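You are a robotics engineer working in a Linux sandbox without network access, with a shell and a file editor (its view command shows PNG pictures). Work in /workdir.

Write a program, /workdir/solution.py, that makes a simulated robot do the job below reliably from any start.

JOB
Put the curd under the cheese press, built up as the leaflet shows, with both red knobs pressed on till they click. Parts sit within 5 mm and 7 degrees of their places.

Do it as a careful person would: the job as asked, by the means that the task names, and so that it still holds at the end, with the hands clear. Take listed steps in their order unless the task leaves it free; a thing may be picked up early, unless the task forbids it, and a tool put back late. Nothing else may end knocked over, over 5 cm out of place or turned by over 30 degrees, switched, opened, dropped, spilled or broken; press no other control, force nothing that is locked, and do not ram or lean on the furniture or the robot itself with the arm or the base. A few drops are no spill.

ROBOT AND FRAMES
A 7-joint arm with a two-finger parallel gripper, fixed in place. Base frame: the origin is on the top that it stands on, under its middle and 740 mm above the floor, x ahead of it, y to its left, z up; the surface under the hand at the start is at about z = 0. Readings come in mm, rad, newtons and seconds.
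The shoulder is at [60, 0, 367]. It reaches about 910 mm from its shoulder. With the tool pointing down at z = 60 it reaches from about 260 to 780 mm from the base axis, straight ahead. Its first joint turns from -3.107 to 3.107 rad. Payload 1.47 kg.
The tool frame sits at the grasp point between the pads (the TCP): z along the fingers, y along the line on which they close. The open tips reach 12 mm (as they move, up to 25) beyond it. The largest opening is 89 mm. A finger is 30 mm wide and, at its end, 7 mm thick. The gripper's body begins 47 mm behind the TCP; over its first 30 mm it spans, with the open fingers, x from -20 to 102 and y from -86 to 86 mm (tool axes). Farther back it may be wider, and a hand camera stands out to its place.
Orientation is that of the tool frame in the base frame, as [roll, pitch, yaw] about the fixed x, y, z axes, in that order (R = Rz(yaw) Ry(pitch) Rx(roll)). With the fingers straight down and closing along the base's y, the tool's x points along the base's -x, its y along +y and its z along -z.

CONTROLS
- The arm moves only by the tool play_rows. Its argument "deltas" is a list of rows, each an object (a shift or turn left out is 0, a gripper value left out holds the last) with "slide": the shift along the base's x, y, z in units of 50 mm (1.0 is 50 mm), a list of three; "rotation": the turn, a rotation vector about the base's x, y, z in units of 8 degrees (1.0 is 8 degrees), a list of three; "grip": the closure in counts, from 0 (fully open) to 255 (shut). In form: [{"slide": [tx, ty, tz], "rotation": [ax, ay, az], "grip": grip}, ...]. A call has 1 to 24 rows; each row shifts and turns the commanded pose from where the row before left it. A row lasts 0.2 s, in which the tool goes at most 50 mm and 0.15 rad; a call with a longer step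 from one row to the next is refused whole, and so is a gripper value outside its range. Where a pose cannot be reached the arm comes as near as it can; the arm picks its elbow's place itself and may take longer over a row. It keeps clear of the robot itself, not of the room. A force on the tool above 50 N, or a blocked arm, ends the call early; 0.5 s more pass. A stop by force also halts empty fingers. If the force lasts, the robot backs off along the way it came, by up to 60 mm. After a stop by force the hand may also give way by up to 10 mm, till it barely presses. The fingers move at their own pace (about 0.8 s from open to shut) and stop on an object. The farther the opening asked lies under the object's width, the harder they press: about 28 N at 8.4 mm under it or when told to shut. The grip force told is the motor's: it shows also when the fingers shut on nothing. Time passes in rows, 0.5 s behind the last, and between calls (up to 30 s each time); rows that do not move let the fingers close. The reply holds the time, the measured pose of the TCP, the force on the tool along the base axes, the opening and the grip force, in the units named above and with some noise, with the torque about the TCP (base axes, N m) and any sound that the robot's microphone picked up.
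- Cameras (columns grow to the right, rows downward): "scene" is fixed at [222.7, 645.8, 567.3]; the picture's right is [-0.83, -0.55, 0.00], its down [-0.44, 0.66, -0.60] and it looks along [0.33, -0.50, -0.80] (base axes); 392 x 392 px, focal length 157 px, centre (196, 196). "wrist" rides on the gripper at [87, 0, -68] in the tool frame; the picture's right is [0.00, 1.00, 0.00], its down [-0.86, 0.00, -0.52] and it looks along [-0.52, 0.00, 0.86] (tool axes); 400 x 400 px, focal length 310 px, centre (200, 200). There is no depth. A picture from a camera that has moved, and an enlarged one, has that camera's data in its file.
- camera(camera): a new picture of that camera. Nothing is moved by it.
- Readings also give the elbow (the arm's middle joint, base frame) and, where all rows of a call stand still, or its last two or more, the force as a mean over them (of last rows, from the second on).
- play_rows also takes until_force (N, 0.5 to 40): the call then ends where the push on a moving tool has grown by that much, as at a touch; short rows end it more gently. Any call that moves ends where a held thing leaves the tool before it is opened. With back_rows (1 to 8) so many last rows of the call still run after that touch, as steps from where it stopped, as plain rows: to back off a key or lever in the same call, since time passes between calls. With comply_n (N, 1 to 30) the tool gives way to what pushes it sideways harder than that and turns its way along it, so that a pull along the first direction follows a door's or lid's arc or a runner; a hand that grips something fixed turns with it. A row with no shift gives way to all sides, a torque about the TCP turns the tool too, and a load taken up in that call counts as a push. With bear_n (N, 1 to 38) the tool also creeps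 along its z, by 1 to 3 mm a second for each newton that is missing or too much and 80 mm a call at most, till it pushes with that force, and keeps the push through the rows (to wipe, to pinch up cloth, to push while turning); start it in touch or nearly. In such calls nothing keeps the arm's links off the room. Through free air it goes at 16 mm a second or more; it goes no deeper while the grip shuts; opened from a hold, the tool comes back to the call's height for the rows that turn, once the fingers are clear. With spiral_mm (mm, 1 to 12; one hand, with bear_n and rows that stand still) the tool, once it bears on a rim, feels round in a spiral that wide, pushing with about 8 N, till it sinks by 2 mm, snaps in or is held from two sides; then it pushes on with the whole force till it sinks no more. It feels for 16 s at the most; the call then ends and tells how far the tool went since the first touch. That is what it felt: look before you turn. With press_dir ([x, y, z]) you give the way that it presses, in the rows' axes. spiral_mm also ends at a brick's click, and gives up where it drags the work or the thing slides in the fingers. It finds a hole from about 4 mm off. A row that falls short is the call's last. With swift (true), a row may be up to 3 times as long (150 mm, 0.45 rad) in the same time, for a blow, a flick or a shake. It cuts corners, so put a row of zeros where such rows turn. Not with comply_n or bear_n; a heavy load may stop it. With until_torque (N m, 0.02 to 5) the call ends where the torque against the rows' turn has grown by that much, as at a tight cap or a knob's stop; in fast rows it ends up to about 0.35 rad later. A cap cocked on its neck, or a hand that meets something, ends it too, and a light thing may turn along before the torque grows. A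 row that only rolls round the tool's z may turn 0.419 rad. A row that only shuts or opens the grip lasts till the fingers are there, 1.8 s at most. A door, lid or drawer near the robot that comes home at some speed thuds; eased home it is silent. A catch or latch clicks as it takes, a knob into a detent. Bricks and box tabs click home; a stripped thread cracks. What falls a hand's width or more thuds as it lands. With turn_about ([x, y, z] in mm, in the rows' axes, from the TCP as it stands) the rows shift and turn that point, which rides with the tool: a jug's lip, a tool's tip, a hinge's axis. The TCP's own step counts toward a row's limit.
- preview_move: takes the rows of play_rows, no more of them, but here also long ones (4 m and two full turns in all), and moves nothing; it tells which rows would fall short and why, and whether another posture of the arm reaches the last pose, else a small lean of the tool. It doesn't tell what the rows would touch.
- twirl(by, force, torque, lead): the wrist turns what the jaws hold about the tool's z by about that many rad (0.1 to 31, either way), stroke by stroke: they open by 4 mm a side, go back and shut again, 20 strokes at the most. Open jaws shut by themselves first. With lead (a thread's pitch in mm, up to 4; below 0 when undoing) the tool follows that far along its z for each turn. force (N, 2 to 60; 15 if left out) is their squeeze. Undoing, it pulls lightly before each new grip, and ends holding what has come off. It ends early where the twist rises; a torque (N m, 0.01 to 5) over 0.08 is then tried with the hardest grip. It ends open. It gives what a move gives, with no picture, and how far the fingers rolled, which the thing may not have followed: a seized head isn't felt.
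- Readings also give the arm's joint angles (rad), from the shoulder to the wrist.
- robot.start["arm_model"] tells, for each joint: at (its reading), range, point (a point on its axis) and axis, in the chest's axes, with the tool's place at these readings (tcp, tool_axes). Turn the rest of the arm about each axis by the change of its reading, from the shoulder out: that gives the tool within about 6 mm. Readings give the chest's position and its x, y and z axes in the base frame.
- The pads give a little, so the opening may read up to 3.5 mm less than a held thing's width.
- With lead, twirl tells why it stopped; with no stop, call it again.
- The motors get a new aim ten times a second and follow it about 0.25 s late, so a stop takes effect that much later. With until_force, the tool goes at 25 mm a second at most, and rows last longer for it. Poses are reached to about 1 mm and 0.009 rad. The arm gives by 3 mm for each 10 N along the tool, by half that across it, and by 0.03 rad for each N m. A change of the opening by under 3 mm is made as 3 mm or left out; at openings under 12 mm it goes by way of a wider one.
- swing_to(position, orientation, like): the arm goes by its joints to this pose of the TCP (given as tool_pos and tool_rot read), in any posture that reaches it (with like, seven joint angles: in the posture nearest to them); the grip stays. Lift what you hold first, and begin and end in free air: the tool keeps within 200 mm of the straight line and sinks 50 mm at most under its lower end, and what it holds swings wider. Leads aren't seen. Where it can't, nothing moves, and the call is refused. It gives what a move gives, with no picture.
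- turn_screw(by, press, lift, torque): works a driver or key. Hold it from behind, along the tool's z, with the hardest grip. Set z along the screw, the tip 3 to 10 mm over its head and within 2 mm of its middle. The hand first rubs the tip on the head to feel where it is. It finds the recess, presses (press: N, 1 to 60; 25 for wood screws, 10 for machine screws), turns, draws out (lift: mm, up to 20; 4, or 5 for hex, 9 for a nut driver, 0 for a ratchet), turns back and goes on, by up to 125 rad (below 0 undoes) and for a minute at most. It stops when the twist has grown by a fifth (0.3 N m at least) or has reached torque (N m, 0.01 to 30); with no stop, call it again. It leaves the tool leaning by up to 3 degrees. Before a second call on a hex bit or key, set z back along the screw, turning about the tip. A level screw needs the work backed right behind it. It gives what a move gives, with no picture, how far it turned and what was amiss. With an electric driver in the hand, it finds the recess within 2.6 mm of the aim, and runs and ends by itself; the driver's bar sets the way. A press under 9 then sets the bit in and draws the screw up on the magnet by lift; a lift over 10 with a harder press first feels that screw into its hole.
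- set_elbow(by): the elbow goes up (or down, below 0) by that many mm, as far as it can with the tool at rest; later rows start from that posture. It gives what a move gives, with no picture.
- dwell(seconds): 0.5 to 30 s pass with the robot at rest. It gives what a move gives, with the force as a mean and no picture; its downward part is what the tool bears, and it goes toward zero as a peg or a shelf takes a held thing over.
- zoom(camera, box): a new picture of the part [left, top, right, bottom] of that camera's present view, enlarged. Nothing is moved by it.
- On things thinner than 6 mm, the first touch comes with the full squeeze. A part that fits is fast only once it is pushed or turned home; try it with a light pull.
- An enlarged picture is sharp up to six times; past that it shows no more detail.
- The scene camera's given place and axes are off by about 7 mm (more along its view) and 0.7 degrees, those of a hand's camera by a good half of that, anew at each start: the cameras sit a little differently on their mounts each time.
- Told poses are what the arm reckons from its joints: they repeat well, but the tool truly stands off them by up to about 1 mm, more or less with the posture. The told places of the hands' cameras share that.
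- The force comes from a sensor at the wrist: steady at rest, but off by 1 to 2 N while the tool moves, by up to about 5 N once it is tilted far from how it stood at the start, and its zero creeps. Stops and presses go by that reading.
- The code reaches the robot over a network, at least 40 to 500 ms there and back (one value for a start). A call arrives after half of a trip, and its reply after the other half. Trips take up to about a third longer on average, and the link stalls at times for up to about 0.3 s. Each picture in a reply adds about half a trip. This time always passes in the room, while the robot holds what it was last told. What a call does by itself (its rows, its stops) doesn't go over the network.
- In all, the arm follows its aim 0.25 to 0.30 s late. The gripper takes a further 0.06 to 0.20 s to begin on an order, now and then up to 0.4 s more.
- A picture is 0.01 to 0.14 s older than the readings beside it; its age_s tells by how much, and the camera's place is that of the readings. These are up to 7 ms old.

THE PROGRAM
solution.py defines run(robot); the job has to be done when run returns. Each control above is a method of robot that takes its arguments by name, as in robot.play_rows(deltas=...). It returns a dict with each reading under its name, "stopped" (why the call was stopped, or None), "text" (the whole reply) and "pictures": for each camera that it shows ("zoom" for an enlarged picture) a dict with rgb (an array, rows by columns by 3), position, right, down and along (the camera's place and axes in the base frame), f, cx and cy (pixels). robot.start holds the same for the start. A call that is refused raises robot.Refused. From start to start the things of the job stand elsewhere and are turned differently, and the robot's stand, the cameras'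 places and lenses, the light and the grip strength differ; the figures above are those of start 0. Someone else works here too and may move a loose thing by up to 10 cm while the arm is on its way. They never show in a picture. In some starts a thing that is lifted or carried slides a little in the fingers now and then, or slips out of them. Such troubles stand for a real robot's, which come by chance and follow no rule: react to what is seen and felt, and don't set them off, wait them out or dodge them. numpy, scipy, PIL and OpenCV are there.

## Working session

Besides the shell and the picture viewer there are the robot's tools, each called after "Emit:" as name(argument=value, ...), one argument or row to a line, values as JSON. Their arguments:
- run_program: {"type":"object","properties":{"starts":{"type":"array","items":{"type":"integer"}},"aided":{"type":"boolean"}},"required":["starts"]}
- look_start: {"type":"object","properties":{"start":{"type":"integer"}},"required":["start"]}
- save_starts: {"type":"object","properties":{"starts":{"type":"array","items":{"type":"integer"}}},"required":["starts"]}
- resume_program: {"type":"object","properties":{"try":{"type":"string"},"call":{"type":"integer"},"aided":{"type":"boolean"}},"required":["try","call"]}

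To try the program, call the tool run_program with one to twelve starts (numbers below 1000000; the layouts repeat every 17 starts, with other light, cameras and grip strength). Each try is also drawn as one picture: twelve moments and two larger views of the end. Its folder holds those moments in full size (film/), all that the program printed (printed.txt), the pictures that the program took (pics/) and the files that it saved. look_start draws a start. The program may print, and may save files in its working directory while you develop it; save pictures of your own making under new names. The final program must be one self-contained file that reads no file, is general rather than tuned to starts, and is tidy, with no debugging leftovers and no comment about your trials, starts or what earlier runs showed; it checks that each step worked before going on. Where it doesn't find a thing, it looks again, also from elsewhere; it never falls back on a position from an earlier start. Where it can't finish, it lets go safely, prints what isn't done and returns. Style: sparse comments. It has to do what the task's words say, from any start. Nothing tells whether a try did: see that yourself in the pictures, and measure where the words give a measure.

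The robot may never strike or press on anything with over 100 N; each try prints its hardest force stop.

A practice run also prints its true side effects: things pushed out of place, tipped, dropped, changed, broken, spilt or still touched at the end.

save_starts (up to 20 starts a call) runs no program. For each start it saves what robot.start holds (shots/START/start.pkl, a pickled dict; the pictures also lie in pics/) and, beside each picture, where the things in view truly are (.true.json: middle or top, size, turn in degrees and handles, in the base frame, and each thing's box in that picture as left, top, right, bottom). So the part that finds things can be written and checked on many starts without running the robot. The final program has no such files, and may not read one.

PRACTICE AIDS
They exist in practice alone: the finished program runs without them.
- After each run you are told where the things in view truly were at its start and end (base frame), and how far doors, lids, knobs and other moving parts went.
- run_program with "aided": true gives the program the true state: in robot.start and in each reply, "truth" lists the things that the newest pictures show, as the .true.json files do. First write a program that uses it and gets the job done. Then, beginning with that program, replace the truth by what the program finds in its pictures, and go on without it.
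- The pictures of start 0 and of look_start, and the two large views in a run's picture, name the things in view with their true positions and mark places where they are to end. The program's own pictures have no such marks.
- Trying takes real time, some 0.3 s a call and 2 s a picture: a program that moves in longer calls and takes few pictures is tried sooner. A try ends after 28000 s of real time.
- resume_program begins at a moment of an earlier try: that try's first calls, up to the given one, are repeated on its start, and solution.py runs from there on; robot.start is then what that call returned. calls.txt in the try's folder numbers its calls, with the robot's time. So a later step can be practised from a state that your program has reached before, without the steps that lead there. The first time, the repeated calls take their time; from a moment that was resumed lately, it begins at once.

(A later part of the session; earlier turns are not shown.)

```bash
cd /workdir/dev; cat f_plan.py g_bench.py
```

```text
# ---------------------------------------------------------------- choosing grasps

HOVER, LIFT = 85.0, 30.0
TWO_WAYS_UP = (TIE_BAR, LARGE, MEDIUM, SMALL)


class Hold:
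    """A way to hold a part: the tool's pose in the part's frame, the width between the pads, and a cost."""

    def __init__(self, contact, width, R, bite, aside, cost):
        self.tool = Pose(contact - R @ vec(aside, 0, tip_reach(width) - bite), R)
        self.contact, self.width, self.aside, self.cost = contact, width, aside, cost + 0.3 * abs(aside)
        self.pitch = np.arctan2(R[2, 0], -R[2, 2]) if abs(R[2, 1]) < 0.5 else np.pi


def holds(shape):
    all_round = np.radians(np.arange(-180, 180, 7.5))
    steep = all_round[(all_round > -0.55) & (all_round < 0.95)]
    half_turn = np.radians(np.arange(0, 180, 15))

    def family(contact, width, bites, yaws=(0,), pitches=steep, asides=(0,), cost=0.0, frame=EYE):
        return [Hold(vec(*contact), width, frame @ hand_turn(yaw, pitch), bite, aside, cost + 0.25 * (bites[0] - bite))
                for yaw, pitch, bite, aside in itertools.product(yaws, pitches, bites, asides)]

    def by_wall(r, z, width, bites, yaws=(0,), cost=0.0):
        return [hold for yaw in yaws for side in (-r, r)
                for hold in family(spin(yaw) @ vec(0, side, z), width, bites, [yaw], cost=cost)]

    def across(length, bites):
        line = np.outer(np.arange(length) + 0.5, UP)
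        result = []
        for hold in family(UP * length / 2, 2 * shape.width, bites, pitches=all_round, asides=(0, -4, 4, -8, 8, -11, 11)):
            x, _, z = hold.tool.local(line).T
            covered = ((np.abs(x) < 13) & (z < tip_reach(hold.width) - 2)).sum()
            hold.cost += 12 / max(covered, 1)
            result += [hold] * int(covered >= 5)
        return result

    if shape is DISH:
        return by_wall(53.5, 14, 5, (8, 5, 2, -1))
    if shape is RACK:
        return family((0, 0, 9), 5, (6, 3, 0)) + by_wall(48, 21, 7, (12, 5, 2), half_turn, cost=3)
    if shape is HOOP:
        return by_wall(41.5, 65, 7, (12, 8, 4))
    if shape is FOLLOWER:
        return family((0, 0, 47), 36, (13, 8, 4), pitches=all_round)
    if shape is ROD:
        return family((0, 0, 215), 16, (10, 5, 2), pitches=all_round)
    if shape is PRESS_BAR:
        return family((0, 0, 45), 10, (15, 8), half_turn)
    if shape is TIE_BAR:
        return family((25, 0, 7), 28, (7, 4)) + family((0, 0, 7), 28, (7, 4), cost=3)
    if shape is KNOB:
        return across(16, (8, 5.5, 3, 0.5, -2)) + family((0, 0, 10), 20, (8, 5, 2), (0, np.pi), [0], (0, -5, 5), 3,
                                                         turn(np.pi / 2 * EYE[0]))
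    return across(shape.height, shape.height / 2 - vec(2.5, 5, 7.5, 10))


HOLDS = {shape: holds(shape) for shape in (DISH, RACK, HOOP, FOLLOWER, ROD, PRESS_BAR, TIE_BAR, LARGE, MEDIUM, SMALL, KNOB)}


def lookalikes(shape, pose):
    """The poses in which the part looks as it does in this one."""
    turns = [EYE, spin(np.pi)]
    if shape.round:
        heading = np.arctan2(pose.axis[1], pose.axis[0]) if np.hypot(*pose.axis[:2]) > 0.03 else bearing(pose.p)
        pose = Pose(pose.p, leaning_to(pose.axis) @ spin(heading) if pose.axis[2] > 0 else
                    leaning_to(-pose.axis) @ hand_turn(heading))
        turns = spin(np.radians(np.arange(0, 360, 15)))
    poses = [pose @ Pose(R=R) for R in turns]
    if shape in TWO_WAYS_UP:
        poses += [p @ Pose(2 * shape.middle, hand_turn(0)) for p in poses]
    return poses


def opening_for(width, play):
    return min(FULL_OPEN, max(width + 2 * play, 14))


def hold_costs(shape, choices, poses, things, play, rise):
    """The cost of each hold with the part in each pose: of coming and going along the fingers, and of rising."""
    costs = np.full((len(choices), len(poses)), np.inf)
    (tool_p, tool_R), (part_p, part_R) = stack([hold.tool for hold in choices]), stack(poses)
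    P, R = np.einsum('kij,nj->nki', part_R, tool_p) + part_p, np.einsum('kij,njl->nkil', part_R, tool_R)
    widths, part = vec(*(hold.width for hold in choices))[:, None], Thing('', shape, Pose())
    for width in np.unique(widths):
        i, k = np.nonzero((widths == width) & (R[..., 2, 2] < -0.3) & (R[..., 2, 0] > -0.65)
                          & (np.abs(R[..., 2, 1]) < 0.7))
        spheres, shut = hand_spheres(opening_for(width, play), width), hand_spheres(width)[8:]
        own = (part.distance(np.einsum('nij,mj->nmi', tool_R, spheres[:, :3]) + tool_p[:, None]) - spheres[:, 3]).min(1)
        i, k = i[own[i] > 0], k[own[i] > 0]
        gaps, spare = np.full(len(i), 40.0), np.full(len(i), 99.0)
        for back, up in ((0, 0), (8, 0), (35, 0), (60, 0), (HOVER, 0), (0, rise / 2), (0, rise)):
            if len(i):
                p, r = P[i, k] - back * R[i, k, :, 2] + up * UP, R[i, k]
                posture = arm_posture(p, r)
                gap = clearance(p, r, spheres if back or up else np.vstack([spheres, shut]), things, posture=posture)
                gaps = np.minimum(gaps, gap if back or up else np.where(gap > 0.8, 4 + 3 * gap, 0))
                spare = np.minimum(spare, posture[0])
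                keep = gaps > 1
                i, k, gaps, spare = i[keep], k[keep], gaps[keep], spare[keep]
        if len(i):
            twist = arm_posture(P[i, k], R[i, k])[1]
            costs[i, k] = (30 / gaps + 40 / spare + 3 * np.arccos(np.clip(-R[i, k, 2, 2], -1, 1)) ** 2
                           + 8 * R[i, k, 2, 1] ** 2 + 0.05 * twist ** 4 + 0.1 * np.abs(twist))
    return costs


class Grasp:
    """A hold, with the part's pose where it is picked and where it is put."""

    def __init__(self, cost, hold, start, goal, play):
        self.cost, self.hold, self.start, self.goal = cost, hold, start, goal
        self.opening = opening_for(hold.width, play)
        self.tool = start @ hold.tool
        self.hover = self.tool.shifted(-HOVER * self.tool.axis)


class Picks:
    """The ways to pick a part up where it lies. They favour the hand's present turn, if that is given."""

    def __init__(self, part, things, hand=None):
        self.shape, self.things, self.hand = part.shape, things, hand
        self.starts, self.tiers = lookalikes(part.shape, part.pose), {}

    def tier(self, tight):
        if tight not in self.tiers:
            play, choices = (3 if tight else 6), [h for h in HOLDS[self.shape] if tight or not h.aside]
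            costs = hold_costs(self.shape, choices, self.starts, self.things, play, LIFT)
            usable = np.flatnonzero(np.isfinite(costs).any(1))
            choices, costs = [choices[n] for n in usable], costs[usable]
            if self.hand is not None and choices:
                costs += 1.5 * np.array([[np.abs(s.R @ h.tool.R - self.hand).sum() > 0.15 for s in self.starts]
                                         for h in choices])
            self.tiers[tight] = play, choices, costs + vec(*(h.cost + 2 * tight for h in choices))[:, None]
        return self.tiers[tight]

    def ease(self):
        """The cost of the best pick."""
        cost = self.tier(False)[2].min(initial=np.inf)
        return cost if cost < 9 else min(cost, self.tier(True)[2].min(initial=np.inf))

    def towards(self, goals, rise=LIFT, pitches=(-4, 4), things=None):
        """The best grasp that takes the part to one of the goals, or None."""
        best = None
        for tight in (False, True):
            if best and best.cost < 15:
                break
            play, choices, picks = self.tier(tight)
            rows = [n for n in np.argsort(picks.min(1)) if pitches[0] < choices[n].pitch < pitches[1]
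                    and any((goal.R @ choices[n].tool.R)[2, 2] < -0.3 for goal in goals)][:90]
            if rows:
                places = hold_costs(self.shape, [choices[n] for n in rows], goals, things or self.things, play, rise)
                totals = picks[rows].min(1) + places.min(1)
                m = totals.argmin()
                if totals[m] < (best.cost if best else np.inf):
                    n = rows[m]
                    best = Grasp(totals[m], choices[n], self.starts[picks[n].argmin()], goals[places[m].argmin()], play)
        return best


def free_spots(shape, board, things):
    """Places on the board with room for the part and the hand, the best first and well apart."""
    inset = shape.width + 22
    spots = grid(board.pose, (inset - 390, inset - 220), (391 - inset, 101 - inset), 12)
    low, high = (np.min([t.distance(spots + UP * z) for t in things if t is not board], axis=0) for z in (26, 150))
    low -= shape.width
    scores = np.minimum(low, 60) + 0.4 * np.minimum(high, 130) - 0.3 * np.maximum(np.abs(radius(spots) - 450) - 80, 0)
    chosen = []
    for n in np.argsort(-scores):
        if low[n] > 12 and len(chosen) < 8 and all(np.linalg.norm(spots[n] - other) > 50 for other in chosen):
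            chosen.append(spots[n])
    return chosen


def set_down(picks, spots, lean):
    """The best grasp that sets the part down on one of the spots, leaning by this much from upright."""
    shape, best = picks.shape, None
    for spot in spots:
        turns = [spin(bearing(spot) + yaw) @ turn(lean * EYE[1]) @ spin(roll)
                 for yaw in np.radians(np.arange(-180, 180, 15)) if not 1 < lean < 2 or abs(yaw) < 1.7
                 for roll in ((0,) if lean in (0, np.pi) else np.arange(4) * np.pi / 2)]
        goals = [Pose(spot - (R @ shape.middle) * [1, 1, 0] + UP * (BOARD_TOP - (shape.skin @ R[2]).min()), R)
                 for R in turns]
        if shape in TWO_WAYS_UP:
            goals += [goal @ Pose(2 * shape.middle, hand_turn(0)) for goal in goals]
        grasp = picks.towards(goals)
        if grasp and (best is None or grasp.cost < best.cost - 2):
            best = grasp
        if best and best.cost < picks.ease() + 10:
            break
    return best


def better_place(part, picks, spots, moved):
    """A grasp that sets the part down more upright than it is or, if it hasn't been moved yet, just nearer."""
    tilt = np.pi - part.pose.tilt if part.shape in TWO_WAYS_UP and part.pose.tilt > 2 else part.pose.tilt
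    leans = [0, 0.26, 0.45] + [np.pi / 2, np.pi / 2 + 0.3, np.pi - 0.3, np.pi] * (part.shape in (KNOB, FOLLOWER))
    for lean in leans:
        if lean < tilt - 0.6 or not moved:
            grasp = set_down(picks, spots, lean)
            if grasp:
                return grasp
    return None


class Step:
    """A part's place: off the base's middle, over the base's top, and how far it is guided on the way down."""

    def __init__(self, name, shape, x, seat, guided, pitches=(-0.55, 0.7)):
        self.name, self.shape, self.x, self.seat, self.guided, self.pitches = name, shape, x, seat, guided, pitches


STEPS = [Step('whey dish', DISH, 0, 0, 10), Step('draining rack', RACK, 0, 4, 16), Step('curd hoop', HOOP, 0, 18, 12),
         Step('follower', FOLLOWER, 0, 63, 30),
         Step('first guide rod', ROD, -ROD_SPAN, -24, 24), Step('second guide rod', ROD, ROD_SPAN, -24, 24),
         Step('pressing bar', PRESS_BAR, 0, 122, 111), Step('large weight', LARGE, 0, 138, 60),
         Step('medium weight', MEDIUM, 0, 160, 38), Step('small weight', SMALL, 0, 178, 20),
         Step('tie bar', TIE_BAR, 0, 207.5, 25.5),
         Step('first knob', KNOB, -ROD_SPAN, 221.5, 11.5, (-0.3, 0.3)),
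         Step('second knob', KNOB, ROD_SPAN, 221.5, 11.5, (-0.3, 0.3))]


# ---------------------------------------------------------------- keeping track of the things

SURE, LIKELY = 0.5, 0.3
HOMES = {'first guide rod': Pose((-205, 65, 14)), 'second guide rod': Pose((205, 65, 14)),
         'pressing bar': Pose((335, -40, 24), spin(np.pi / 2)), 'tie bar': Pose((150, -190, 24))}


class Bench:
    """What is known of the things on the table, and the moves and looks that keep it up to date."""

    def __init__(self, robot):
        self.robot, self.arm, self.mount = robot, Arm(robot), Pose()
        self.focal = robot.start['pictures']['wrist']['f']
        self.board, self.holders, self.base, self.leaflet = (
            Thing(*a) for a in (('board', BOARD), ('holders', HOLDERS), ('base', BASE), ('leaflet', LEAFLET)))
        self.fixtures = [Thing('stand', STAND, Pose()), self.board, self.holders, self.base, self.leaflet]
        self.parts = [Thing(step.name, step.shape) for step in STEPS]
        self.held, self.in_hand = None, None

    def things(self, *but):
        return [t for t in self.fixtures + self.parts if t.pose is not None and t is not self.held and t not in but]

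    def check(self, stopped):
        if stopped:
            raise Trouble(stopped)

    def go(self, target):
        arm = self.arm
        load = self.in_hand.at(self.held.shape.skin) if self.held else None
        for _ in range(3):
            stopped = arm.follow(find_route(arm.aim, target, hand_spheres(arm.opening), self.things(), load,
                                            0.75 if self.held else 1.0))
            if stopped in (None, FELL_SHORT):
                arm.raise_elbow()
            if stopped != FELL_SHORT:
                break
        self.check(stopped)

    def picture(self, around=None, reach=0.0):
        """A wrist picture, enlarged round a point if one is given."""
        if around is not None:
            local = (self.arm.pose @ CAMERA_MOUNT @ self.mount).local(around)
            half = int(np.clip(reach * self.focal / local[2], 34, 200))
            left, top = np.clip(200 + self.focal * local[:2] / local[2] - half, 0, 400 - 2 * half).astype(int).tolist()
            picture = self.robot.zoom(camera='wrist', box=[left, top, left + 2 * half, top + 2 * half])['pictures']['zoom']
        else:
            picture = self.robot.camera(camera='wrist')['pictures']['wrist']
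        return View(picture, self.mount, self.arm.width)

    def face(self, target, distance, yaw=0.0, pitch=0.5, but=None):
        """Points the wrist camera at the target, as nearly from this side as there is room and a clear sight."""
        options = list(itertools.product(np.arange(-2.6, 2.7, 0.325), (-0.2, 0, 0.25, 0.5, 0.75), (1, 1.3, 1.7)))
        turns = [hand_turn(bearing(target) + a, b) for a, b, _ in options]
        poses = [Pose(target - R @ CAMERA_MOUNT.at(vec(0, -0.08, 1) * distance * c), R)
                 for R, (_, _, c) in zip(turns, options)]
        gaps, spare = clearance(*stack(poses), hand_spheres(self.arm.opening), self.things()), arm_posture(*stack(poses))[0]
        costs = vec(*(abs(a - yaw) + 2 * abs(b - pitch) + 3 * c for a, b, c in options)) + 12 / np.maximum(spare, 1)
        costs[(gaps < 15) | ((stack(poses)[0][:, 2] < 335) & (self.leaflet.pose is None))] = np.inf
        for n in np.argsort(costs)[:np.isfinite(costs).sum()]:
            eye = poses[n].at(CAMERA_MOUNT.p)
            if not any(thing.hides(target[None], eye)[0] for thing in self.things(but) if thing.distance(target) > 0):
                try:
                    find_route(self.arm.aim, poses[n], hand_spheres(self.arm.opening), self.things())
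                except Trouble:
                    continue
                self.go(poses[n])
                return True
        return False

    def look(self, target, distance, **side):
        return [self.picture()] if self.face(target, distance, **side) else []

    def overview(self, yaw=0.0):
        """Pictures of the whole board and the table round it."""
        places = [(-350, -50), (-120, -50), (120, -50), (350, -50), (210, 120), (-210, 120)]
        places = [self.board.pose.at((x, y, 60)) for x, y in places]
        return sum((self.look(place, 400, yaw=yaw) for place in places), [])

    def rise(self):
        """Takes the hand up over everything and turns it to the middle of its last joint's range."""
        arm = self.arm
        self.check(arm.shift(UP * max(0.0, 360 - arm.aim.p[2])))
        twist, top = arm.reply['joint angles'][6], arm.aim
        self.check(arm.follow([Pose(top.p, spin(twist * s) @ top.R) for s in eased(0, abs(twist))]))
        arm.raise_elbow()

    def locate_board(self):
        views = [View(picture) for picture in self.robot.start['pictures'].values()]
        for heading in (0, 0.9, -0.9, None):
            self.board.pose = find_board(views)
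            if self.board.pose:
                return
            if heading is not None:
                views += self.look(SHOULDER * [1, 1, 0] + spin(heading) @ vec(450, 0, 14), 500)
        raise Trouble('the board was not found')

    def locate_base(self, views):
        frame = self.board.pose
        places = grid(frame, (-50, -50), (51, 51)) + UP * BOARD_TOP
        options = [(frame.R @ spin(yaw), places) for yaw in np.arange(-0.1, 0.11, 0.025)]
        guess = guesses(self.base, views, [], options, 1, 1)
        if not guess:
            return False
        base, self.mount = calibrate(views, guess[0], [], self.mount, 7)
        self.base.pose = base.pose
        self.board.pose = self.holders.pose = Pose(base.pose.p * [1, 1, 0], spin(base.pose.yaw))
        return match(base, views) > LIKELY

    def locate_leaflet(self, views):
        places = grid(self.board.pose, (-300, 60), (300, 330), 8)
        options = [(self.board.pose.R @ spin(yaw), places) for yaw in np.arange(-0.52, 0.53, 0.04)]
        score, found = search(self.leaflet, views, self.things(self.board, self.holders), options, 5)
        if score > LIKELY:
            self.leaflet.pose = found.pose
        return score > LIKELY

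    def spot(self, part, views, places, tumbled, **effort):
        """Searches the pictures for a part resting at one of the places; tells how sure the find is."""
        options = resting(part.shape, places, views, self.board, self.base, tumbled or part.shape is KNOB)
        return search(part, views, self.things(part), options, **effort)

    def table(self):
        return grid(self.board.pose, (-540, -255), (560, 270))

    def survey(self):
        """Finds the board, the base, the leaflet and all the parts, and measures the wrist camera's mount."""
        self.rise()
        self.locate_board()
        views = self.overview()
        for yaw in (0.9, -0.9, None):
            if self.locate_base(views) and self.locate_leaflet(views):
                break
            if yaw is None:
                raise Trouble('the base or the leaflet was not found')
            views += self.overview(yaw)
        for part in self.parts:
            if part.name in HOMES:
                found = fit(part.moved_to(self.board.pose @ HOMES[part.name]), views, self.things(), 3)
                part.pose = found.pose if likeness(found, views, self.things()) > LIKELY else None
        for part in sorted(self.parts, key=lambda p: -p.shape.width):
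            if part.pose is None:
                score, found = self.spot(part, views, self.table(), False)
                part.pose = found.pose if score > LIKELY else None
        near = sum((self.look(self.base.pose.at(UP * BASE_HEIGHT), 220, yaw=yaw, pitch=0.0)
                    for yaw in (-2.3, -0.8, 0.8, 2.3)), [])
        base, self.mount = calibrate(views + near, self.base, self.things(self.base), self.mount, 2.5)
        self.base.pose = base.pose
        self.board.pose = self.holders.pose = fit(self.board, views, self.things(self.board), 2).pose
        for thing in self.parts + [self.leaflet]:
            if thing.pose is not None:
                thing.pose = self.refit(thing, views, 2.5).pose

    def refit(self, thing, views, spread):
        return fit(thing, views, self.things(thing), spread, LEVEL if abs(thing.pose.axis[2]) > 0.999 else LEANING)

    def confirm(self, part):
        """Measures a part that the wrist camera faces; tells whether it is there."""
        views = [self.picture(part.middle, part.shape.reach + 18)]
        found = self.refit(part, views, 4)
        score = likeness(found, views, self.things(part))
        if part.shape is KNOB or score < SURE:
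            places = grid(Pose(part.middle), (-14, -14), (15, 15), 2)
            score, found = max((score, found), self.spot(part, views, places, False, count=24, alike=24),
                               key=lambda pair: pair[0])
        if score > SURE - 0.07:
            part.pose = found.pose
        return score > SURE - 0.07

    def seek(self, part):
        """Looks for a part round its last known place, then all over the table."""
        last, part.pose = part.pose and part.middle * [1, 1, 0], None
        self.arm.grip(FULL_OPEN)
        views = []
        for attempt in range(0 if last is not None else 2, 5):
            if attempt < 2:
                views += self.look(last + UP * 60, 320, yaw=1.2 * attempt)
                places = grid(Pose(last), (-170, -170), (170, 170))
            else:
                views, places = self.overview((0, 0.9, -0.9)[attempt - 2]), self.table()
            for tumbled in (False, True):
                score, found = self.spot(part, views, places, tumbled)
                if score > LIKELY:
                    part.pose = found.pose
                    if self.face(part.middle, 150 + part.shape.reach, but=part) and self.confirm(part):
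                        return
                    part.pose = None
        raise Trouble('it was not found')
```

```bash
cd /workdir/dev; cat h_job.py z_dev.py
```

```text
# ---------------------------------------------------------------- building the press

class Builder(Bench):
    def __init__(self, robot):
        super().__init__(robot)
        self.done, self.moved, self.grasp = 0, set(), None

    def ideal(self, n):
        return Pose(self.base.pose.at((STEPS[n].x, 0, BASE_HEIGHT + STEPS[n].seat)), spin(self.base.pose.yaw))

    def place_of(self, n):
        """Where a part is to go, going by the parts that guide it as they were last seen."""
        place = self.ideal(n)
        tops = [g.pose.at(UP * g.shape.height) for g in self.guides(n) if n <= self.done and g is not self.base]
        if tops:
            offset = (np.mean(tops, axis=0) - place.p) * [1, 1, 0]
            place.p += offset - np.clip(offset, -0.3, 0.3)
        if len(tops) == 2:
            place.R = spin(np.arctan2(tops[1][1] - tops[0][1], tops[1][0] - tops[0][0]))
        return place

    def guides(self, n):
        step, rods = STEPS[n], [p for p in self.parts if p.shape is ROD]
        if step.shape in (DISH, ROD):
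            return [self.base]
        if step.shape in (PRESS_BAR, TIE_BAR):
            return rods
        if step.shape is KNOB:
            return [rods[step.x > 0]]
        return [p for p in self.parts if p.shape is PRESS_BAR] if step.shape in TWO_WAYS_UP else [self.parts[n - 1]]

    def things_at(self, turn_of, but):
        """The things as they will stand when it is this part's turn."""
        built = [p.moved_to(self.place_of(n)) for n, p in enumerate(self.parts[:turn_of]) if n >= self.done]
        return self.things(but, *self.parts[self.done:turn_of]) + built

    def plan(self, n, fitting, hand=None):
        """A grasp that takes the part to its place or else to a better spot; and which of the two it is."""
        part, step = self.parts[n], STEPS[n]
        picks = Picks(part, self.things(part), hand)
        if fitting:
            grasp = picks.towards(lookalikes(part.shape, self.place_of(n)), step.guided + 25, step.pitches)
            if grasp:
                return grasp, True
        spots = free_spots(part.shape, self.board, self.things(part) + self.things_at(n, part))
        grasp = better_place(part, picks, spots, part in self.moved)
        if grasp is None:
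            raise Trouble('there is no way to take it')
        return grasp, False

    def approach(self, n, fitting):
        """Brings the open hand over the part and measures it from there, until the plan stays the same."""
        part = self.parts[n]
        if part.pose is None:
            self.seek(part)
        elif part.shape is KNOB and not (self.face(part.middle, 170, pitch=0.3, but=part) and self.confirm(part)):
            self.seek(part)
        grasp, direct = self.plan(n, fitting)
        for _ in range(5):
            self.arm.grip(grasp.opening)
            self.go(grasp.hover)
            seen = self.confirm(part)
            if not seen:
                self.seek(part)
            before, (grasp, direct) = grasp, self.plan(n, fitting, grasp.tool.R)
            if (seen and np.linalg.norm(grasp.hover.p - before.hover.p) < 10 and grasp.opening == before.opening
                    and np.linalg.norm(turn_between(grasp.tool.R, before.tool.R)) < 0.14):
                return grasp, direct
        raise Trouble('it could not be measured well')

    def pick(self, n, fitting):
        """Takes a part up; tells whether this grasp can take it to its place."""
        arm, (grasp, direct) = self.arm, self.approach(n, fitting)
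        along = grasp.tool.axis
        near = grasp.tool.shifted(-along * 45)
        self.check(arm.follow(straight(arm.aim, near)) or arm.steer(np.zeros(3), near.p, 0.7))
        if arm.feel(along, [(37, 5), (8, 2.7)], 5) and (grasp.tool.p - arm.pose.p) @ along > 3:
            arm.shift(-along * 50)
            raise Trouble('the fingers met something')
        arm.grip(0)
        if abs(arm.width - grasp.hold.width) > 4.5 or arm.width < 1.5:
            arm.grip(grasp.opening)
            arm.shift(-along * HOVER)
            raise Trouble('the fingers missed it')
        self.held, self.grasp, self.in_hand = self.parts[n], grasp, arm.pose.inverse() @ grasp.start
        self.in_hand.p[1] -= self.in_hand.at(grasp.hold.contact)[1]
        arm.opening = grasp.hold.width
        self.check(arm.shift(UP * self.way_out(n, grasp.start), 0.4))
        return direct

    def way_out(self, n, pose):
        """How far a part in this pose has to rise to come free."""
        offset = pose.p - self.ideal(n).p
        return max(LIFT, STEPS[n].guided + 20 - offset[2]) if np.hypot(*offset[:2]) < 40 else LIFT

    def carry(self, pose):
        self.go(pose @ self.in_hand.inverse())

    def measure_held(self, guides=()):
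        """Measures how the part sits in the fingers and, in the same picture, the parts that are to guide it."""
        part, tool, pinch, others = self.held, self.arm.pose, self.grasp.hold.contact, self.things()
        part.pose = tool @ self.in_hand
        views = [self.picture(part.middle, part.shape.reach + 25)]
        if part.shape is ROD:
            views.append(self.picture(part.pose.p, 50))

        def settle(guess, spread):
            found = fit(guess, views, others, spread, (3, 0.2, 3, 0.01, 0.1, 0.05), tool.R, pivot=pinch)
            return likeness(found, views, others), found

        score, found = settle(part, 3)
        if score < SURE:
            places = part.pose.at(pinch) + grid(Pose(), (-12, -8), (13, 25), 2)[:, [0, 2, 1]] @ tool.R.T
            turns = [turn(angle * tool.R[:, 1]) @ part.pose.R for angle in np.arange(-0.6, 0.61, 0.04)]
            slid = guesses(part, views, [], [(R, places - R @ pinch) for R in turns], 8, 8)
            score, found = max([(score + 0.05, found)] + [settle(guess, 2) for guess in slid], key=lambda pair: pair[0])
        if score < LIKELY:
            return False
        part.pose, self.in_hand = found.pose, tool.inverse() @ found.pose
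        for guide in guides:
            seen = fit(guide, views, self.things(guide) + [part], 1.2, (0.3, 0.3, 0.2, 0.0005, 0.0005, 0.001))
            if likeness(seen, views, self.things(guide) + [part]) > LIKELY:
                guide.pose = seen.pose
        return True

    def let_go(self):
        arm, part = self.arm, self.held
        part.pose = arm.pose @ self.in_hand
        arm.grip(self.grasp.opening)
        self.held = None
        self.check(arm.shift(-arm.aim.axis * HOVER, 0.6))

    def set_aside(self, goal):
        part, arm = self.held, self.arm
        self.carry(goal.raised(LIFT))
        self.measure_held()
        self.check(arm.follow(straight(arm.aim, goal.raised(LIFT - 4) @ self.in_hand.inverse(), 0.5)))
        arm.feel(-UP, [(LIFT - 12, 4), (16, 1.5)], 3)
        self.check_held()
        self.let_go()
        self.moved.add(part)
        if goal.tilt < 0.5 and support(part.middle[None], self.board, self.base)[0] == BOARD_TOP > goal.p[2] - 9:
            part.pose = Pose(part.middle * [1, 1, 0] + UP * BOARD_TOP, spin(part.pose.yaw))

    def holding(self):
        return self.held is not None and self.arm.width > max(1.5, self.grasp.hold.width - 9)

    def check_held(self):
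        if not self.holding():
            raise Trouble('it slipped out of the fingers')

    def insert(self, n):
        """Lowers the held part into its place."""
        step, arm, middle = STEPS[n], self.arm, STEPS[n].shape.middle
        facing = Pose(R=self.place_of(n).R.T @ self.grasp.goal.R)
        facing.p = middle - facing.at(middle)

        def over(height):
            return (self.place_of(n) @ facing).raised(height)

        def gap():
            return (arm.pose @ self.in_hand).at(middle)[2] - over(0).at(middle)[2]

        def line_up(height):
            """Measures the part, then brings it this high over its guide; tells how far that took the hand."""
            self.check_held()
            if not self.measure_held(self.guides(n)):
                raise Trouble('it is not seen in the fingers')
            seated, start = over(0) @ self.in_hand.inverse(), arm.aim
            spheres = hand_spheres(self.grasp.hold.width)
            if clearance(*stack([seated, seated.raised(step.guided + height)]), spheres, self.things()).min() < -1.5:
                raise Trouble('it sits badly in the fingers')
            self.check(arm.follow(straight(start, seated.raised(step.guided + height), 0.5)))
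            return np.linalg.norm((arm.aim.p - start.p)[:2]) + 60 * np.linalg.norm(turn_between(start.R, arm.aim.R))

        self.carry(over(step.guided + 25))
        for attempt in range(4):
            line_up(6)
            if line_up(4) > 3:
                line_up(4)
            self.check(arm.steer(self.in_hand.p, over(step.guided + 4).p))
            arm.feel(-UP, [(10, 2), (step.guided - 11, 5), (10, 1.25)], 4 if step.shape is FOLLOWER else 8)
            self.check_held()
            if gap() > step.guided - 5 and attempt:
                arm.feel_round()
            if gap() < 4:
                return
            self.check(arm.shift(UP * (step.guided + 15 - gap()), 0.4))
        raise Trouble('it does not go in')

    def offset(self, n):
        """Looks at a part that has been put in; tells how far it is from where it belongs."""
        part, goal = self.parts[n], self.ideal(n)
        views, others = [self.picture(part.middle, part.shape.reach + 18)], self.things(part)
        if part.shape is ROD:
            views.append(self.picture(goal.at(UP * 235), 40))
            found = fit(part.moved_to(goal), views, others, 3, (0.05, 0.05, 0.03, 0.05, 0.05, 1), pivot=UP * 10)
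        else:
            found = fit(part, views, others, 3, (10, 10, 1, 0.05, 0.05, 0.1))
        askew = np.arccos(min(1, abs(found.pose.R[:, 2 * part.shape.round] @ goal.R[:, 2 * part.shape.round])))
        if likeness(found, views, others) < LIKELY or askew > 0.1:
            return np.inf
        part.pose = found.pose
        return np.linalg.norm(found.middle - goal.at(part.shape.middle))

    def press(self, n, clicks):
        """Presses a knob down with the fingertips till the clicks pass this count, and keeps its rod upright."""
        knob, arm = self.parts[n], self.arm
        tips = knob.middle + UP * (KNOB.height / 2 + tip_reach(0))
        poses = [Pose(tips + UP * 25, hand_turn(bearing(tips) + yaw)) for yaw in np.arange(-2.4, 2.5, 0.1)]
        gaps = np.minimum(clearance(*stack(poses), hand_spheres(0), self.things()), 15)
        arm.grip(0)
        self.go(poses[np.argmin([np.linalg.norm(pose.R - arm.aim.R) for pose in poses] - gaps)])
        self.check(arm.shift(-UP * 20) or arm.steer(np.zeros(3), tips + UP * 5))
        way, unloaded = [arm.aim], arm.force[2]
        while len(way) < 40:
            push = arm.force[2] - unloaded
            if push > (6 if arm.clicks > clicks else 42):
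                break
            aside = np.clip(self.ideal(n).p - arm.pose.p, -1.5, 1.5) * [1, 1, 0] * (push > 2)
            way.append(arm.aim.shifted(aside - UP * min(2.0, (45 - push) / 3.5)))
            if arm.follow(way[-1:]):
                break
        self.check(arm.follow(way[::-1] + straight(way[0], way[0].raised(55))))
        arm.grip(40)

    def fit_part(self, n):
        part, arm = self.parts[n], self.arm
        for _ in range(4):
            if self.pick(n, True):
                break
            self.set_aside(self.grasp.goal)
        else:
            raise Trouble('it could not be turned upright')
        clicks = arm.clicks
        self.insert(n)
        self.let_go()
        offset = self.offset(n)
        if part.shape is KNOB:
            for attempt in range(3):
                if offset < 15 and (arm.clicks == clicks or offset > 3):
                    self.press(n, clicks)
                    offset = self.offset(n)
            if arm.clicks == clicks:
                raise Trouble('it did not click')
        if offset > (2.5 if part.shape is DISH else 4.5):
            raise Trouble('it does not sit in its place')

    def fetch_early(self):
        """Sets down nearer the parts that the growing press would put out of easy reach."""
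        now = self.done
        for n, part in enumerate(self.parts):
            if n > now and part.pose is not None and part not in self.moved:
                late = Picks(part, self.things_at(n, part)).ease()
                if late > 11:
                    costs = [Picks(part, self.things_at(k, part)).ease() for k in range(now, min(8, n))]
                    if costs[0] + 5 < late and costs[0] < min(costs) + 1:
                        self.pick(n, False)
                        self.set_aside(self.grasp.goal)

    def recover(self):
        """After a failed step: puts back what is still held, or looks for what was dropped."""
        part, arm = self.held, self.arm
        if part is None:
            return
        part.pose = arm.pose @ self.in_hand
        if self.holding():
            self.check(arm.shift(UP * (self.way_out(self.parts.index(part), part.pose) - LIFT + 5), 0.4))
            self.set_aside(self.grasp.start)
        else:
            self.held = None
            self.seek(part)

    def inspect(self):
        """Looks at both knobs once more, rights a leaning rod, and takes the hand away."""
        for n, part in enumerate(self.parts):
            if part.shape is KNOB and self.face(part.middle, 170, pitch=0.2, but=part) and 3 < self.offset(n) < 15:
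                self.press(n, -1)
        self.face(self.base.pose.at(UP * 150), 400)

    def build(self):
        self.survey()
        setbacks = 0
        while self.done < len(STEPS):
            try:
                self.recover()
                if 4 <= self.done < 8:
                    self.fetch_early()
                self.fit_part(self.done)
                self.done, setbacks = self.done + 1, 0
            except Trouble:
                setbacks += 1
                if setbacks > 5:
                    raise
        self.inspect()


def run(robot):
    Builder(robot).build()

import pickle,traceback,time,os
np.set_printoptions(suppress=True,precision=1,linewidth=170)
LOG=open('log.txt','w'); PICS=[]; CUR={}
def log(*a):
    b=CUR.get('b'); print(f"{b.arm.reply['clock']:6.1f}" if b else '',*a,file=LOG,flush=True)
def tru(thing):
    L=[t for t in CUR.get('truth',[]) if SHAPES.get(t['name']) is thing.shape]
    if not L or thing.pose is None: return ''
    t=min(L,key=lambda t:np.linalg.norm(thing.middle-t['centre'])); return f"err{np.round(thing.middle-t['centre'],1)} tilt {np.degrees(thing.pose.tilt):.1f}/{t['tilt']}"
class Spy:
    def __init__(s,r): s.r=r; s.start=r.start; s.Refused=r.Refused; s.n=0
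    def __getattr__(s,name):
        def call(**k):
            rep=getattr(s.r,name)(**k); s.n+=1
            if rep.get('truth'): CUR['truth']=rep['truth']
            if name in('camera','zoom'): CUR['pics']=CUR.get('pics',[])[-1:]+[list(rep['pictures'].values())[0]]
            extra={a[:24]:b for a,b in rep.items() if a not in('stopped','text','clock','tool_pos','tool_rot','contact_force','moment','width','grasp_force','joint angles','elbow','truth','pictures','chest position','chest axes') and b and not a.startswith(('joints allow','mean force','stopped in row'))}
            if name=='set_elbow': extra={}
            if rep.get('stopped') or extra: log('   #',s.n,name,(rep.get('stopped') or '').replace('the force on the tool changed by as much as was asked','touch').split("; the commanded pose")[0][:150],extra or '','F',rep['contact_force'],'w',rep['width'])
            CUR['n']=s.n
            return rep
        return call
def wrapm(cls,name,after=None,before=None):
    f=getattr(cls,name)
    def g(self,*a,**k):
        if before: before(self,*a,**k)
        r=f(self,*a,**k)
        if after: after(self,r,*a,**k)
        return r
    setattr(cls,name,g)
def snap(tag,b,things):
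    v=CUR['view']
    for pic in CUR['pics'][-2 if things[0].shape is ROD and tag!='confirm' else -1:]:
        PICS.append((tag,pic,b.arm.width,(b.mount.p,b.mount.R),[(t.name,t.pose.p,t.pose.R) for t in things if t.pose is not None],[(t.name,t.pose.p,t.pose.R) for t in b.things()+([b.held] if b.held else [])],CUR.get('truth'),(b.arm.pose.p,b.arm.pose.R)))
    return f"pic{len(PICS)-1} "+' '.join(f"like {likeness(t,[v],[o for o in b.things(t)+([b.held] if b.held and t is not b.held else [])]):.2f} {tru(t)}" for t in things if t.pose is not None)
wrapm(Bench,'picture',lambda s,r,*a,**k:CUR.__setitem__('view',r))
wrapm(Bench,'survey',lambda s,r:log('survey mount',s.mount.p,[p.name for p in s.parts if p.pose is None],[(p.name[:12],np.round(s.board.pose.local(p.middle)).tolist(),round(np.degrees(p.pose.tilt))) for p in s.parts if p.pose is not None and (p.pose.tilt>0.05 or p.shape is KNOB)]))
wrapm(Bench,'confirm',lambda s,r,p:log('  confirm',r,snap('confirm',s,[p])))
wrapm(Bench,'seek',lambda s,r,p:log('  found',p.name,p.middle),lambda s,p:log('  SEEK',p.name))
wrapm(Builder,'pick',lambda s,r,n,f:log(f"  picked #{CUR['n']} direct={r} cost {s.grasp.cost:.0f} pitch {np.degrees(s.grasp.hold.pitch):.0f} aside {s.grasp.hold.aside} width {s.arm.width} force {s.arm.force}"),lambda s,n,f:log('PICK',STEPS[n].name,f"#{CUR['n']}"))
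def mh(s,r,g=(),*a):
    d=CUR['ih'].inverse()@s.in_hand
    log('  held',r,snap('held',s,[s.held,*g]),'d',s.in_hand.at(s.grasp.hold.contact)-CUR['ih'].at(s.grasp.hold.contact),np.degrees(turn_between(CUR['ih'].R,s.in_hand.R)),'guides',*[x.pose.at(UP*x.shape.height)-y for x,y in zip(g,CUR['g'])])
wrapm(Builder,'measure_held',mh,lambda s,g=(),*a:CUR.update(ih=s.in_hand,g=[x.pose.at(UP*x.shape.height) for x in g]))
wrapm(Arm,'steer',lambda s,r,p,t,*a:log('  steer',CUR['n']-CUR['n0'],t-s.pose.at(p),'rot',np.degrees(turn_between(s.pose.R,s.aim.R))),lambda s,*a:CUR.update(n0=CUR['n']))
wrapm(Builder,'insert',lambda s,r,n:log('  inserted',(s.arm.pose@s.in_hand).at(s.held.shape.middle)-s.place_of(n).at(s.held.shape.middle),s.arm.force))
wrapm(Builder,'offset',lambda s,r,n:log('  offset',round(r,1),snap('placed',s,[s.parts[n]]),'off',s.base.pose.local(s.parts[n].middle)-s.parts[n].shape.middle-[STEPS[n].x,0,45+STEPS[n].seat]))
STATES={}
def keep(b,*a):
    if b.held is None:
        STATES[CUR['n']]=dict(mount=(b.mount.p.tolist(),b.mount.R.tolist()),things=[(t.name,t.pose.p.tolist(),t.pose.R.tolist()) for t in b.things()],done=b.done,moved=[t.name for t in b.moved])
wrapm(Builder,'pick',None,keep); wrapm(Bench,'seek',None,keep)
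def tinit(s,*a):
    Exception.__init__(s,*a)
    if 'no free way' not in a[0] or traceback.extract_stack()[-3].name!='face': log('  TROUBLE',f"#{CUR['n']}",a[0][:160],[f.name for f in traceback.extract_stack()[-5:-1]]); CUR['tr']=CUR.get('tr',[])+[(CUR['b'].done,a[0][:40])]
Trouble.__init__=tinit
wrapm(Builder,'press',lambda s,r,*a:log('  pressed',s.arm.clicks,f"#{CUR['n']}"))
wrapm(Builder,'set_aside',lambda s,r,g:log('  set aside at',s.board.pose.local(g.p),round(np.degrees(g.tilt))))
def run(robot):
    if 'STATE' in globals():
        robot.start.setdefault('pictures',{}).setdefault('wrist',robot.camera(camera='wrist')['pictures']['wrist'])
    b=Builder(Spy(robot)); CUR['b']=b; CUR['n']=0
    if 'STATE' in globals(): restore(b); b.survey=lambda:None
    try: b.build(); print('done',b.done,CUR.get('tr'))
    except Exception as e:
        log(traceback.format_exc()); print('FAILED at',b.done,repr(e)[:100],CUR.get('tr'))
    try: verdict(b)
    except Exception as e: print('no verdict',repr(e))
    pickle.dump(PICS,open('pics.pkl','wb')); pickle.dump(STATES,open('states.pkl','wb'))
def restore(b):
    b.mount=Pose(*STATE['mount']); D={t.name:t for t in b.fixtures+b.parts}
    for n,p,R in STATE['things']: D[n].pose=Pose(p,R)
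    b.done=STATE['done']; b.moved={D[n] for n in STATE['moved']}
def verdict(b):
    L=b.robot.camera(camera='wrist').get('truth',[])+b.robot.camera(camera='scene').get('truth',[])
    if not L: return
    base=[t for t in L if t['name']=='cheese press base'][0]; c=np.array(base['centre'])*[1,1,0]+[0,0,14]; o=[]
    for n,st in enumerate(STEPS[:b.done]):
        g=c+spin(b.base.pose.yaw)@[st.x,0,45+st.seat+st.shape.height/2]; C=[t for t in L if SHAPES.get(t['name']) is st.shape]
        if not C: o.append('?'); continue
        t=min(C,key=lambda t:np.linalg.norm(g-t['centre'])); y=0 if st.shape.round else (t['yaw']-base['yaw']+90)%180-90
        o.append(f"{np.linalg.norm(g-t['centre']):.0f}"+(f"/t{t['tilt']}" if t['tilt']%180>1 else '')+(f"/y{y:.0f}" if abs(y)>2 else ''))
    print('off',*o,'clicks',b.arm.clicks); log('off',*o)
```

```bash
cd /workdir/dev; cat t7.py st.py lg.sh t_why.py t_plan2.py truthworld.py; ls ../runs; ls ../runs/015*; nproc
```

```text
from st import *
b=state('015_start7',166); v=pics('015_start7')[35]; b.parts[7].pose=v.fitted[0].pose
g,d=b.plan(7,True); print(d,g.cost,np.degrees(g.hold.pitch),g.hold.aside,b.board.pose.local(g.goal.p),np.degrees(g.goal.tilt))
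b.held=b.parts[7]; ih=g.hold.tool.inverse(); load=ih.at(LARGE.skin); s=g.tool.raised(30); e=g.goal.raised(30)@g.hold.tool
print(arm_coordinates(s),arm_coordinates(e),arm_posture(*stack([s,e]))[:2],clearance(*stack([s,e]),hand_spheres(58),b.things(),load))
for k,r in enumerate(routes(s,e,0.75)):
    gp=clearance(*stack(r),hand_spheres(58),b.things(),load); print(k,gp.round())
    if k>5: break
print(len(find_route(s,e,hand_spheres(58),b.things(),load)))
from rp import *
class Fake:
    start=dict(tool_pos=[400,0,400],tool_rot=[3.14,0,0],width=88,contact_force=[0,0,0],pictures={'wrist':{'f':310}})
def state(run,call):
    S=pickle.load(open(glob.glob(f'/workdir/runs/{run}/states.pkl')[0],'rb')); S=S[call if call is not None else max(S)]
    b=Builder(Fake()); D={t.name:t for t in b.fixtures+b.parts}
    for n,p,R in S['things']: D[n].pose=Pose(p,R)
    b.done=S['done']; b.moved={D[n] for n in S['moved']}; return b
#!/bin/bash
# lg.sh run t0 t1 : compact log between robot times
awk -v a=${2:-0} -v b=${3:-99999} '($1+0>=a && $1+0<=b && $1+0>0)' /workdir/runs/$1/log.txt | grep -v '  steer' | sed -e 's/ like 0\.[0-9]* err\[[^]]*\] tilt [0-9./]* d / d /; s/ guides.*//; s/play_rows //; s/stopped in row/row/; s/  */ /g; s/\[ /[/g' | cut -c1-${4:-190}
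from viz import *
import sys
Ls=pickle.load(open('layouts.pkl','rb'))
def setup(s):
    W=truth_world(Ls[s]); board=W[0]; base=[t for t in W if t.shape is BASE][0]; W.append(Thing('stand',STAND,Pose())); parts=[]
    for st in STEPS:
        parts.append(min([t for t in W if t.shape is st.shape and t not in parts],key=lambda t:base.pose.local(t.middle)[0]))
    return W,board,base,parts,[Pose(base.pose.at([st.x,0,45+st.seat]),W[0].pose.R) for st in STEPS]
if __name__=='__main__':
  for s,j in ((3,12),(4,12),(6,12),(7,7),(8,11),(12,12),(14,12),(15,11),(15,12)):
    W,board,base,parts,goals=setup(s); p=parts[j]; L=[t for t in W if t.shape is LEAFLET][0]
    print(s,j,'B',board.pose.local(p.middle),'axis',p.pose.axis@board.pose.R,'leaf',L.pose.local(p.middle),'robot',board.pose.local(SHOULDER)[:2],'r',round(radius(p.middle)))
    for k in (4,6,7):
        for q,g in zip(parts[:k],goals): q.pose=g
        O=[t for t in W if t is not p]; C=[(h,a@h.tool) for h in HOLDS[p.shape] for a in lookalikes(p.shape,p.pose)]; C=[c for c in C if c[1].R[2,2]<-0.2]
        sp=hand_spheres(opening_for(C[0][0].width,3),C[0][0].width); P,R=stack([c[1] for c in C])
        g=clearance(P,R,sp,O); g2=clearance(P-85*R[:,:,2],R,sp,O); g3=clearance(P+30*UP,R,sp,O); n=np.minimum(np.minimum(g,g2),g3).argmax(); T=C[n][1]
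        pts=np.vstack([T.at(sp[:,:3]),arm_posture(P[n:n+1],R[n:n+1])[2][0]]); rad=np.r_[sp[:,3],arm_posture(P[n:n+1],R[n:n+1])[3]]
        d=sorted([((t.distance(pts)-rad).min().round(1),t.name[:12],int((t.distance(pts)-rad).argmin())) for t in O])[:3]
        print('   k',k,'gaps',g[n].round(1),g2[n].round(1),g3[n].round(1),'tilt',round(np.degrees(np.arccos(-R[n,2,2]))),'cam',round(np.degrees(np.arcsin(R[n,2,0]))),[(float(a),b,c) for a,b,c in d])
from t_why import *
import time
for s in map(int,sys.argv[1:]):
    W,board,base,parts,goals=setup(s); o=f'{s}'; t0=time.time()
    fixed=[t for t in W if t not in parts]; moved=set()
    def world(k,j): return fixed+[p.moved_to(g) if n<k else p for n,(p,g) in enumerate(zip(parts,goals)) if n!=j]
    def stage(j,k):
        global o
        p=parts[j]; t1=time.time()
        g=better_place(p,Picks(p,world(k,j)),free_spots(p.shape,board,world(k,j)+world(j,j)),j in moved)
        if not g: o+=f' |@{k} p{j} none {time.time()-t1:.0f}s'; return False
        moved.add(j)
        o+=f' |@{k} p{j} t{np.degrees(p.pose.tilt):.0f}>{np.degrees(g.goal.tilt):.0f} c{g.cost:.0f} w{g.hold.width:.0f} a{g.hold.aside} hand{np.degrees(np.arcsin(g.tool.R[2,0])):.0f}>{np.degrees(np.arcsin((g.goal@g.hold.tool).R[2,0])):.0f} at{np.round(board.pose.local(g.goal.p)[:2])} {time.time()-t1:.0f}s'
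        t=g.goal.tilt; m=g.goal.at(p.shape.middle)*[1,1,0]
        if t<1: p.pose=Pose(m+[0,0,14],spin(g.goal.yaw))
        elif t>2.5: p.pose=Pose(m+[0,0,14+p.shape.height],hand_turn(0))
        else: R=leaning_to(unit(g.goal.axis*[1,1,0])); p.pose=Pose(m+[0,0,14+p.shape.width]-R@p.shape.middle,R)
        return True
    for k,st in enumerate(STEPS):
        if k in(4,5,6,7):
            for j in range(k+1,13):
                late=Picks(parts[j],world(j,j)).ease()
                if late>11 and j not in moved:
                    c=[Picks(parts[j],world(n,j)).ease() for n in range(k,min(8,j))]
                    if c[0]+5<late and c[0]<min(c)+1: o+=f' [{np.round(c)} {late:.0f}]'; stage(j,k)
        for n in range(5):
            p=parts[k]; g=Picks(p,world(k,k)).towards(lookalikes(p.shape,goals[k]),st.guided+25,st.pitches)
            if g:
                if g.cost>15: o+=f' |p{k} direct c{g.cost:.0f} a{g.hold.aside}'
                break
            if not stage(k,k): o+=f' FAIL{k}'; break
        parts[k].pose=goals[k]
    print(o,f'{time.time()-t0:.0f}s',flush=True)
SHAPES={'cheese press base':BASE,'guide rod':ROD,'whey dish':DISH,'draining rack':RACK,'curd hoop':HOOP,'press follower':FOLLOWER,'pressing bar':PRESS_BAR,'large iron weight':LARGE,'medium iron weight':MEDIUM,'small iron weight':SMALL,'top tie bar':TIE_BAR,'rod end knob':KNOB}
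def truth_world(L):
    out=[]
    base=[t for t in L if t['name']=='cheese press base'][0]; rods=[t for t in L if t['name']=='guide rod']
    yaw=np.radians(base['yaw'])
    if len(rods)==2:
        d=np.array(rods[1]['centre'])-rods[0]['centre']; yaw=np.arctan2(d[1],d[0])
    F=Pose(base['centre'][:2]+[0],spin(yaw)); out.append(Thing('board',BOARD,F))
    for t in L:
        if t['name'] in SHAPES:
            sh=SHAPES[t['name']]; R=spin(np.radians(t['yaw'])); c=np.array(t['centre'])
            if t['tilt']:
                l=F.local(c); o=np.array([max(abs(l[0])-390,0)*np.sign(l[0]),max(l[1]-100,0)+min(l[1]+220,0),0])
                o=F.R@unit(o+[0,1e-6,0]); a=np.radians(t['tilt']); R=leaning_to(o*np.sin(a)+UP*np.cos(a))@R
            out.append(Thing(t['name'],sh,Pose(c-R@sh.middle,R)))
        elif 'leaflet' in t['name']:
            R=spin(np.radians(t['yaw'])); out.append(Thing('leaflet',LEAFLET,Pose(np.array(t['centre'])*[1,1,0]-R@[0,96,0],R)))
    return out+[Thing('holders',HOLDERS,F)]
002_start1
003_start0
004_start0
005_start0
006_start0
007_start6
009_start0
009_start15
009_start6
010_start19
010_start20
010_start24
010_start25
010_start27
010_start29
010_start30
010_start31
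010_start33
011_start9
012_start9
013_start9
014_start9
015_start10
015_start12
015_start2
015_start3
015_start4
015_start7
../runs/015_start10:
calls.txt
film
film.png
log.txt
pics
pics.pkl
printed.txt
solution.py
states.pkl

../runs/015_start12:
calls.txt
film
film.png
log.txt
pics
pics.pkl
printed.txt
solution.py
states.pkl

../runs/015_start2:
calls.txt
film
film.png
log.txt
pics
pics.pkl
printed.txt
solution.py
states.pkl

../runs/015_start3:
calls.txt
film
film.png
log.txt
pics
pics.pkl
printed.txt
solution.py
states.pkl

../runs/015_start4:
calls.txt
film
film.png
log.txt
pics
pics.pkl
printed.txt
solution.py
states.pkl

../runs/015_start7:
calls.txt
film
film.png
log.txt
pics
pics.pkl
printed.txt
solution.py
states.pkl
2
```

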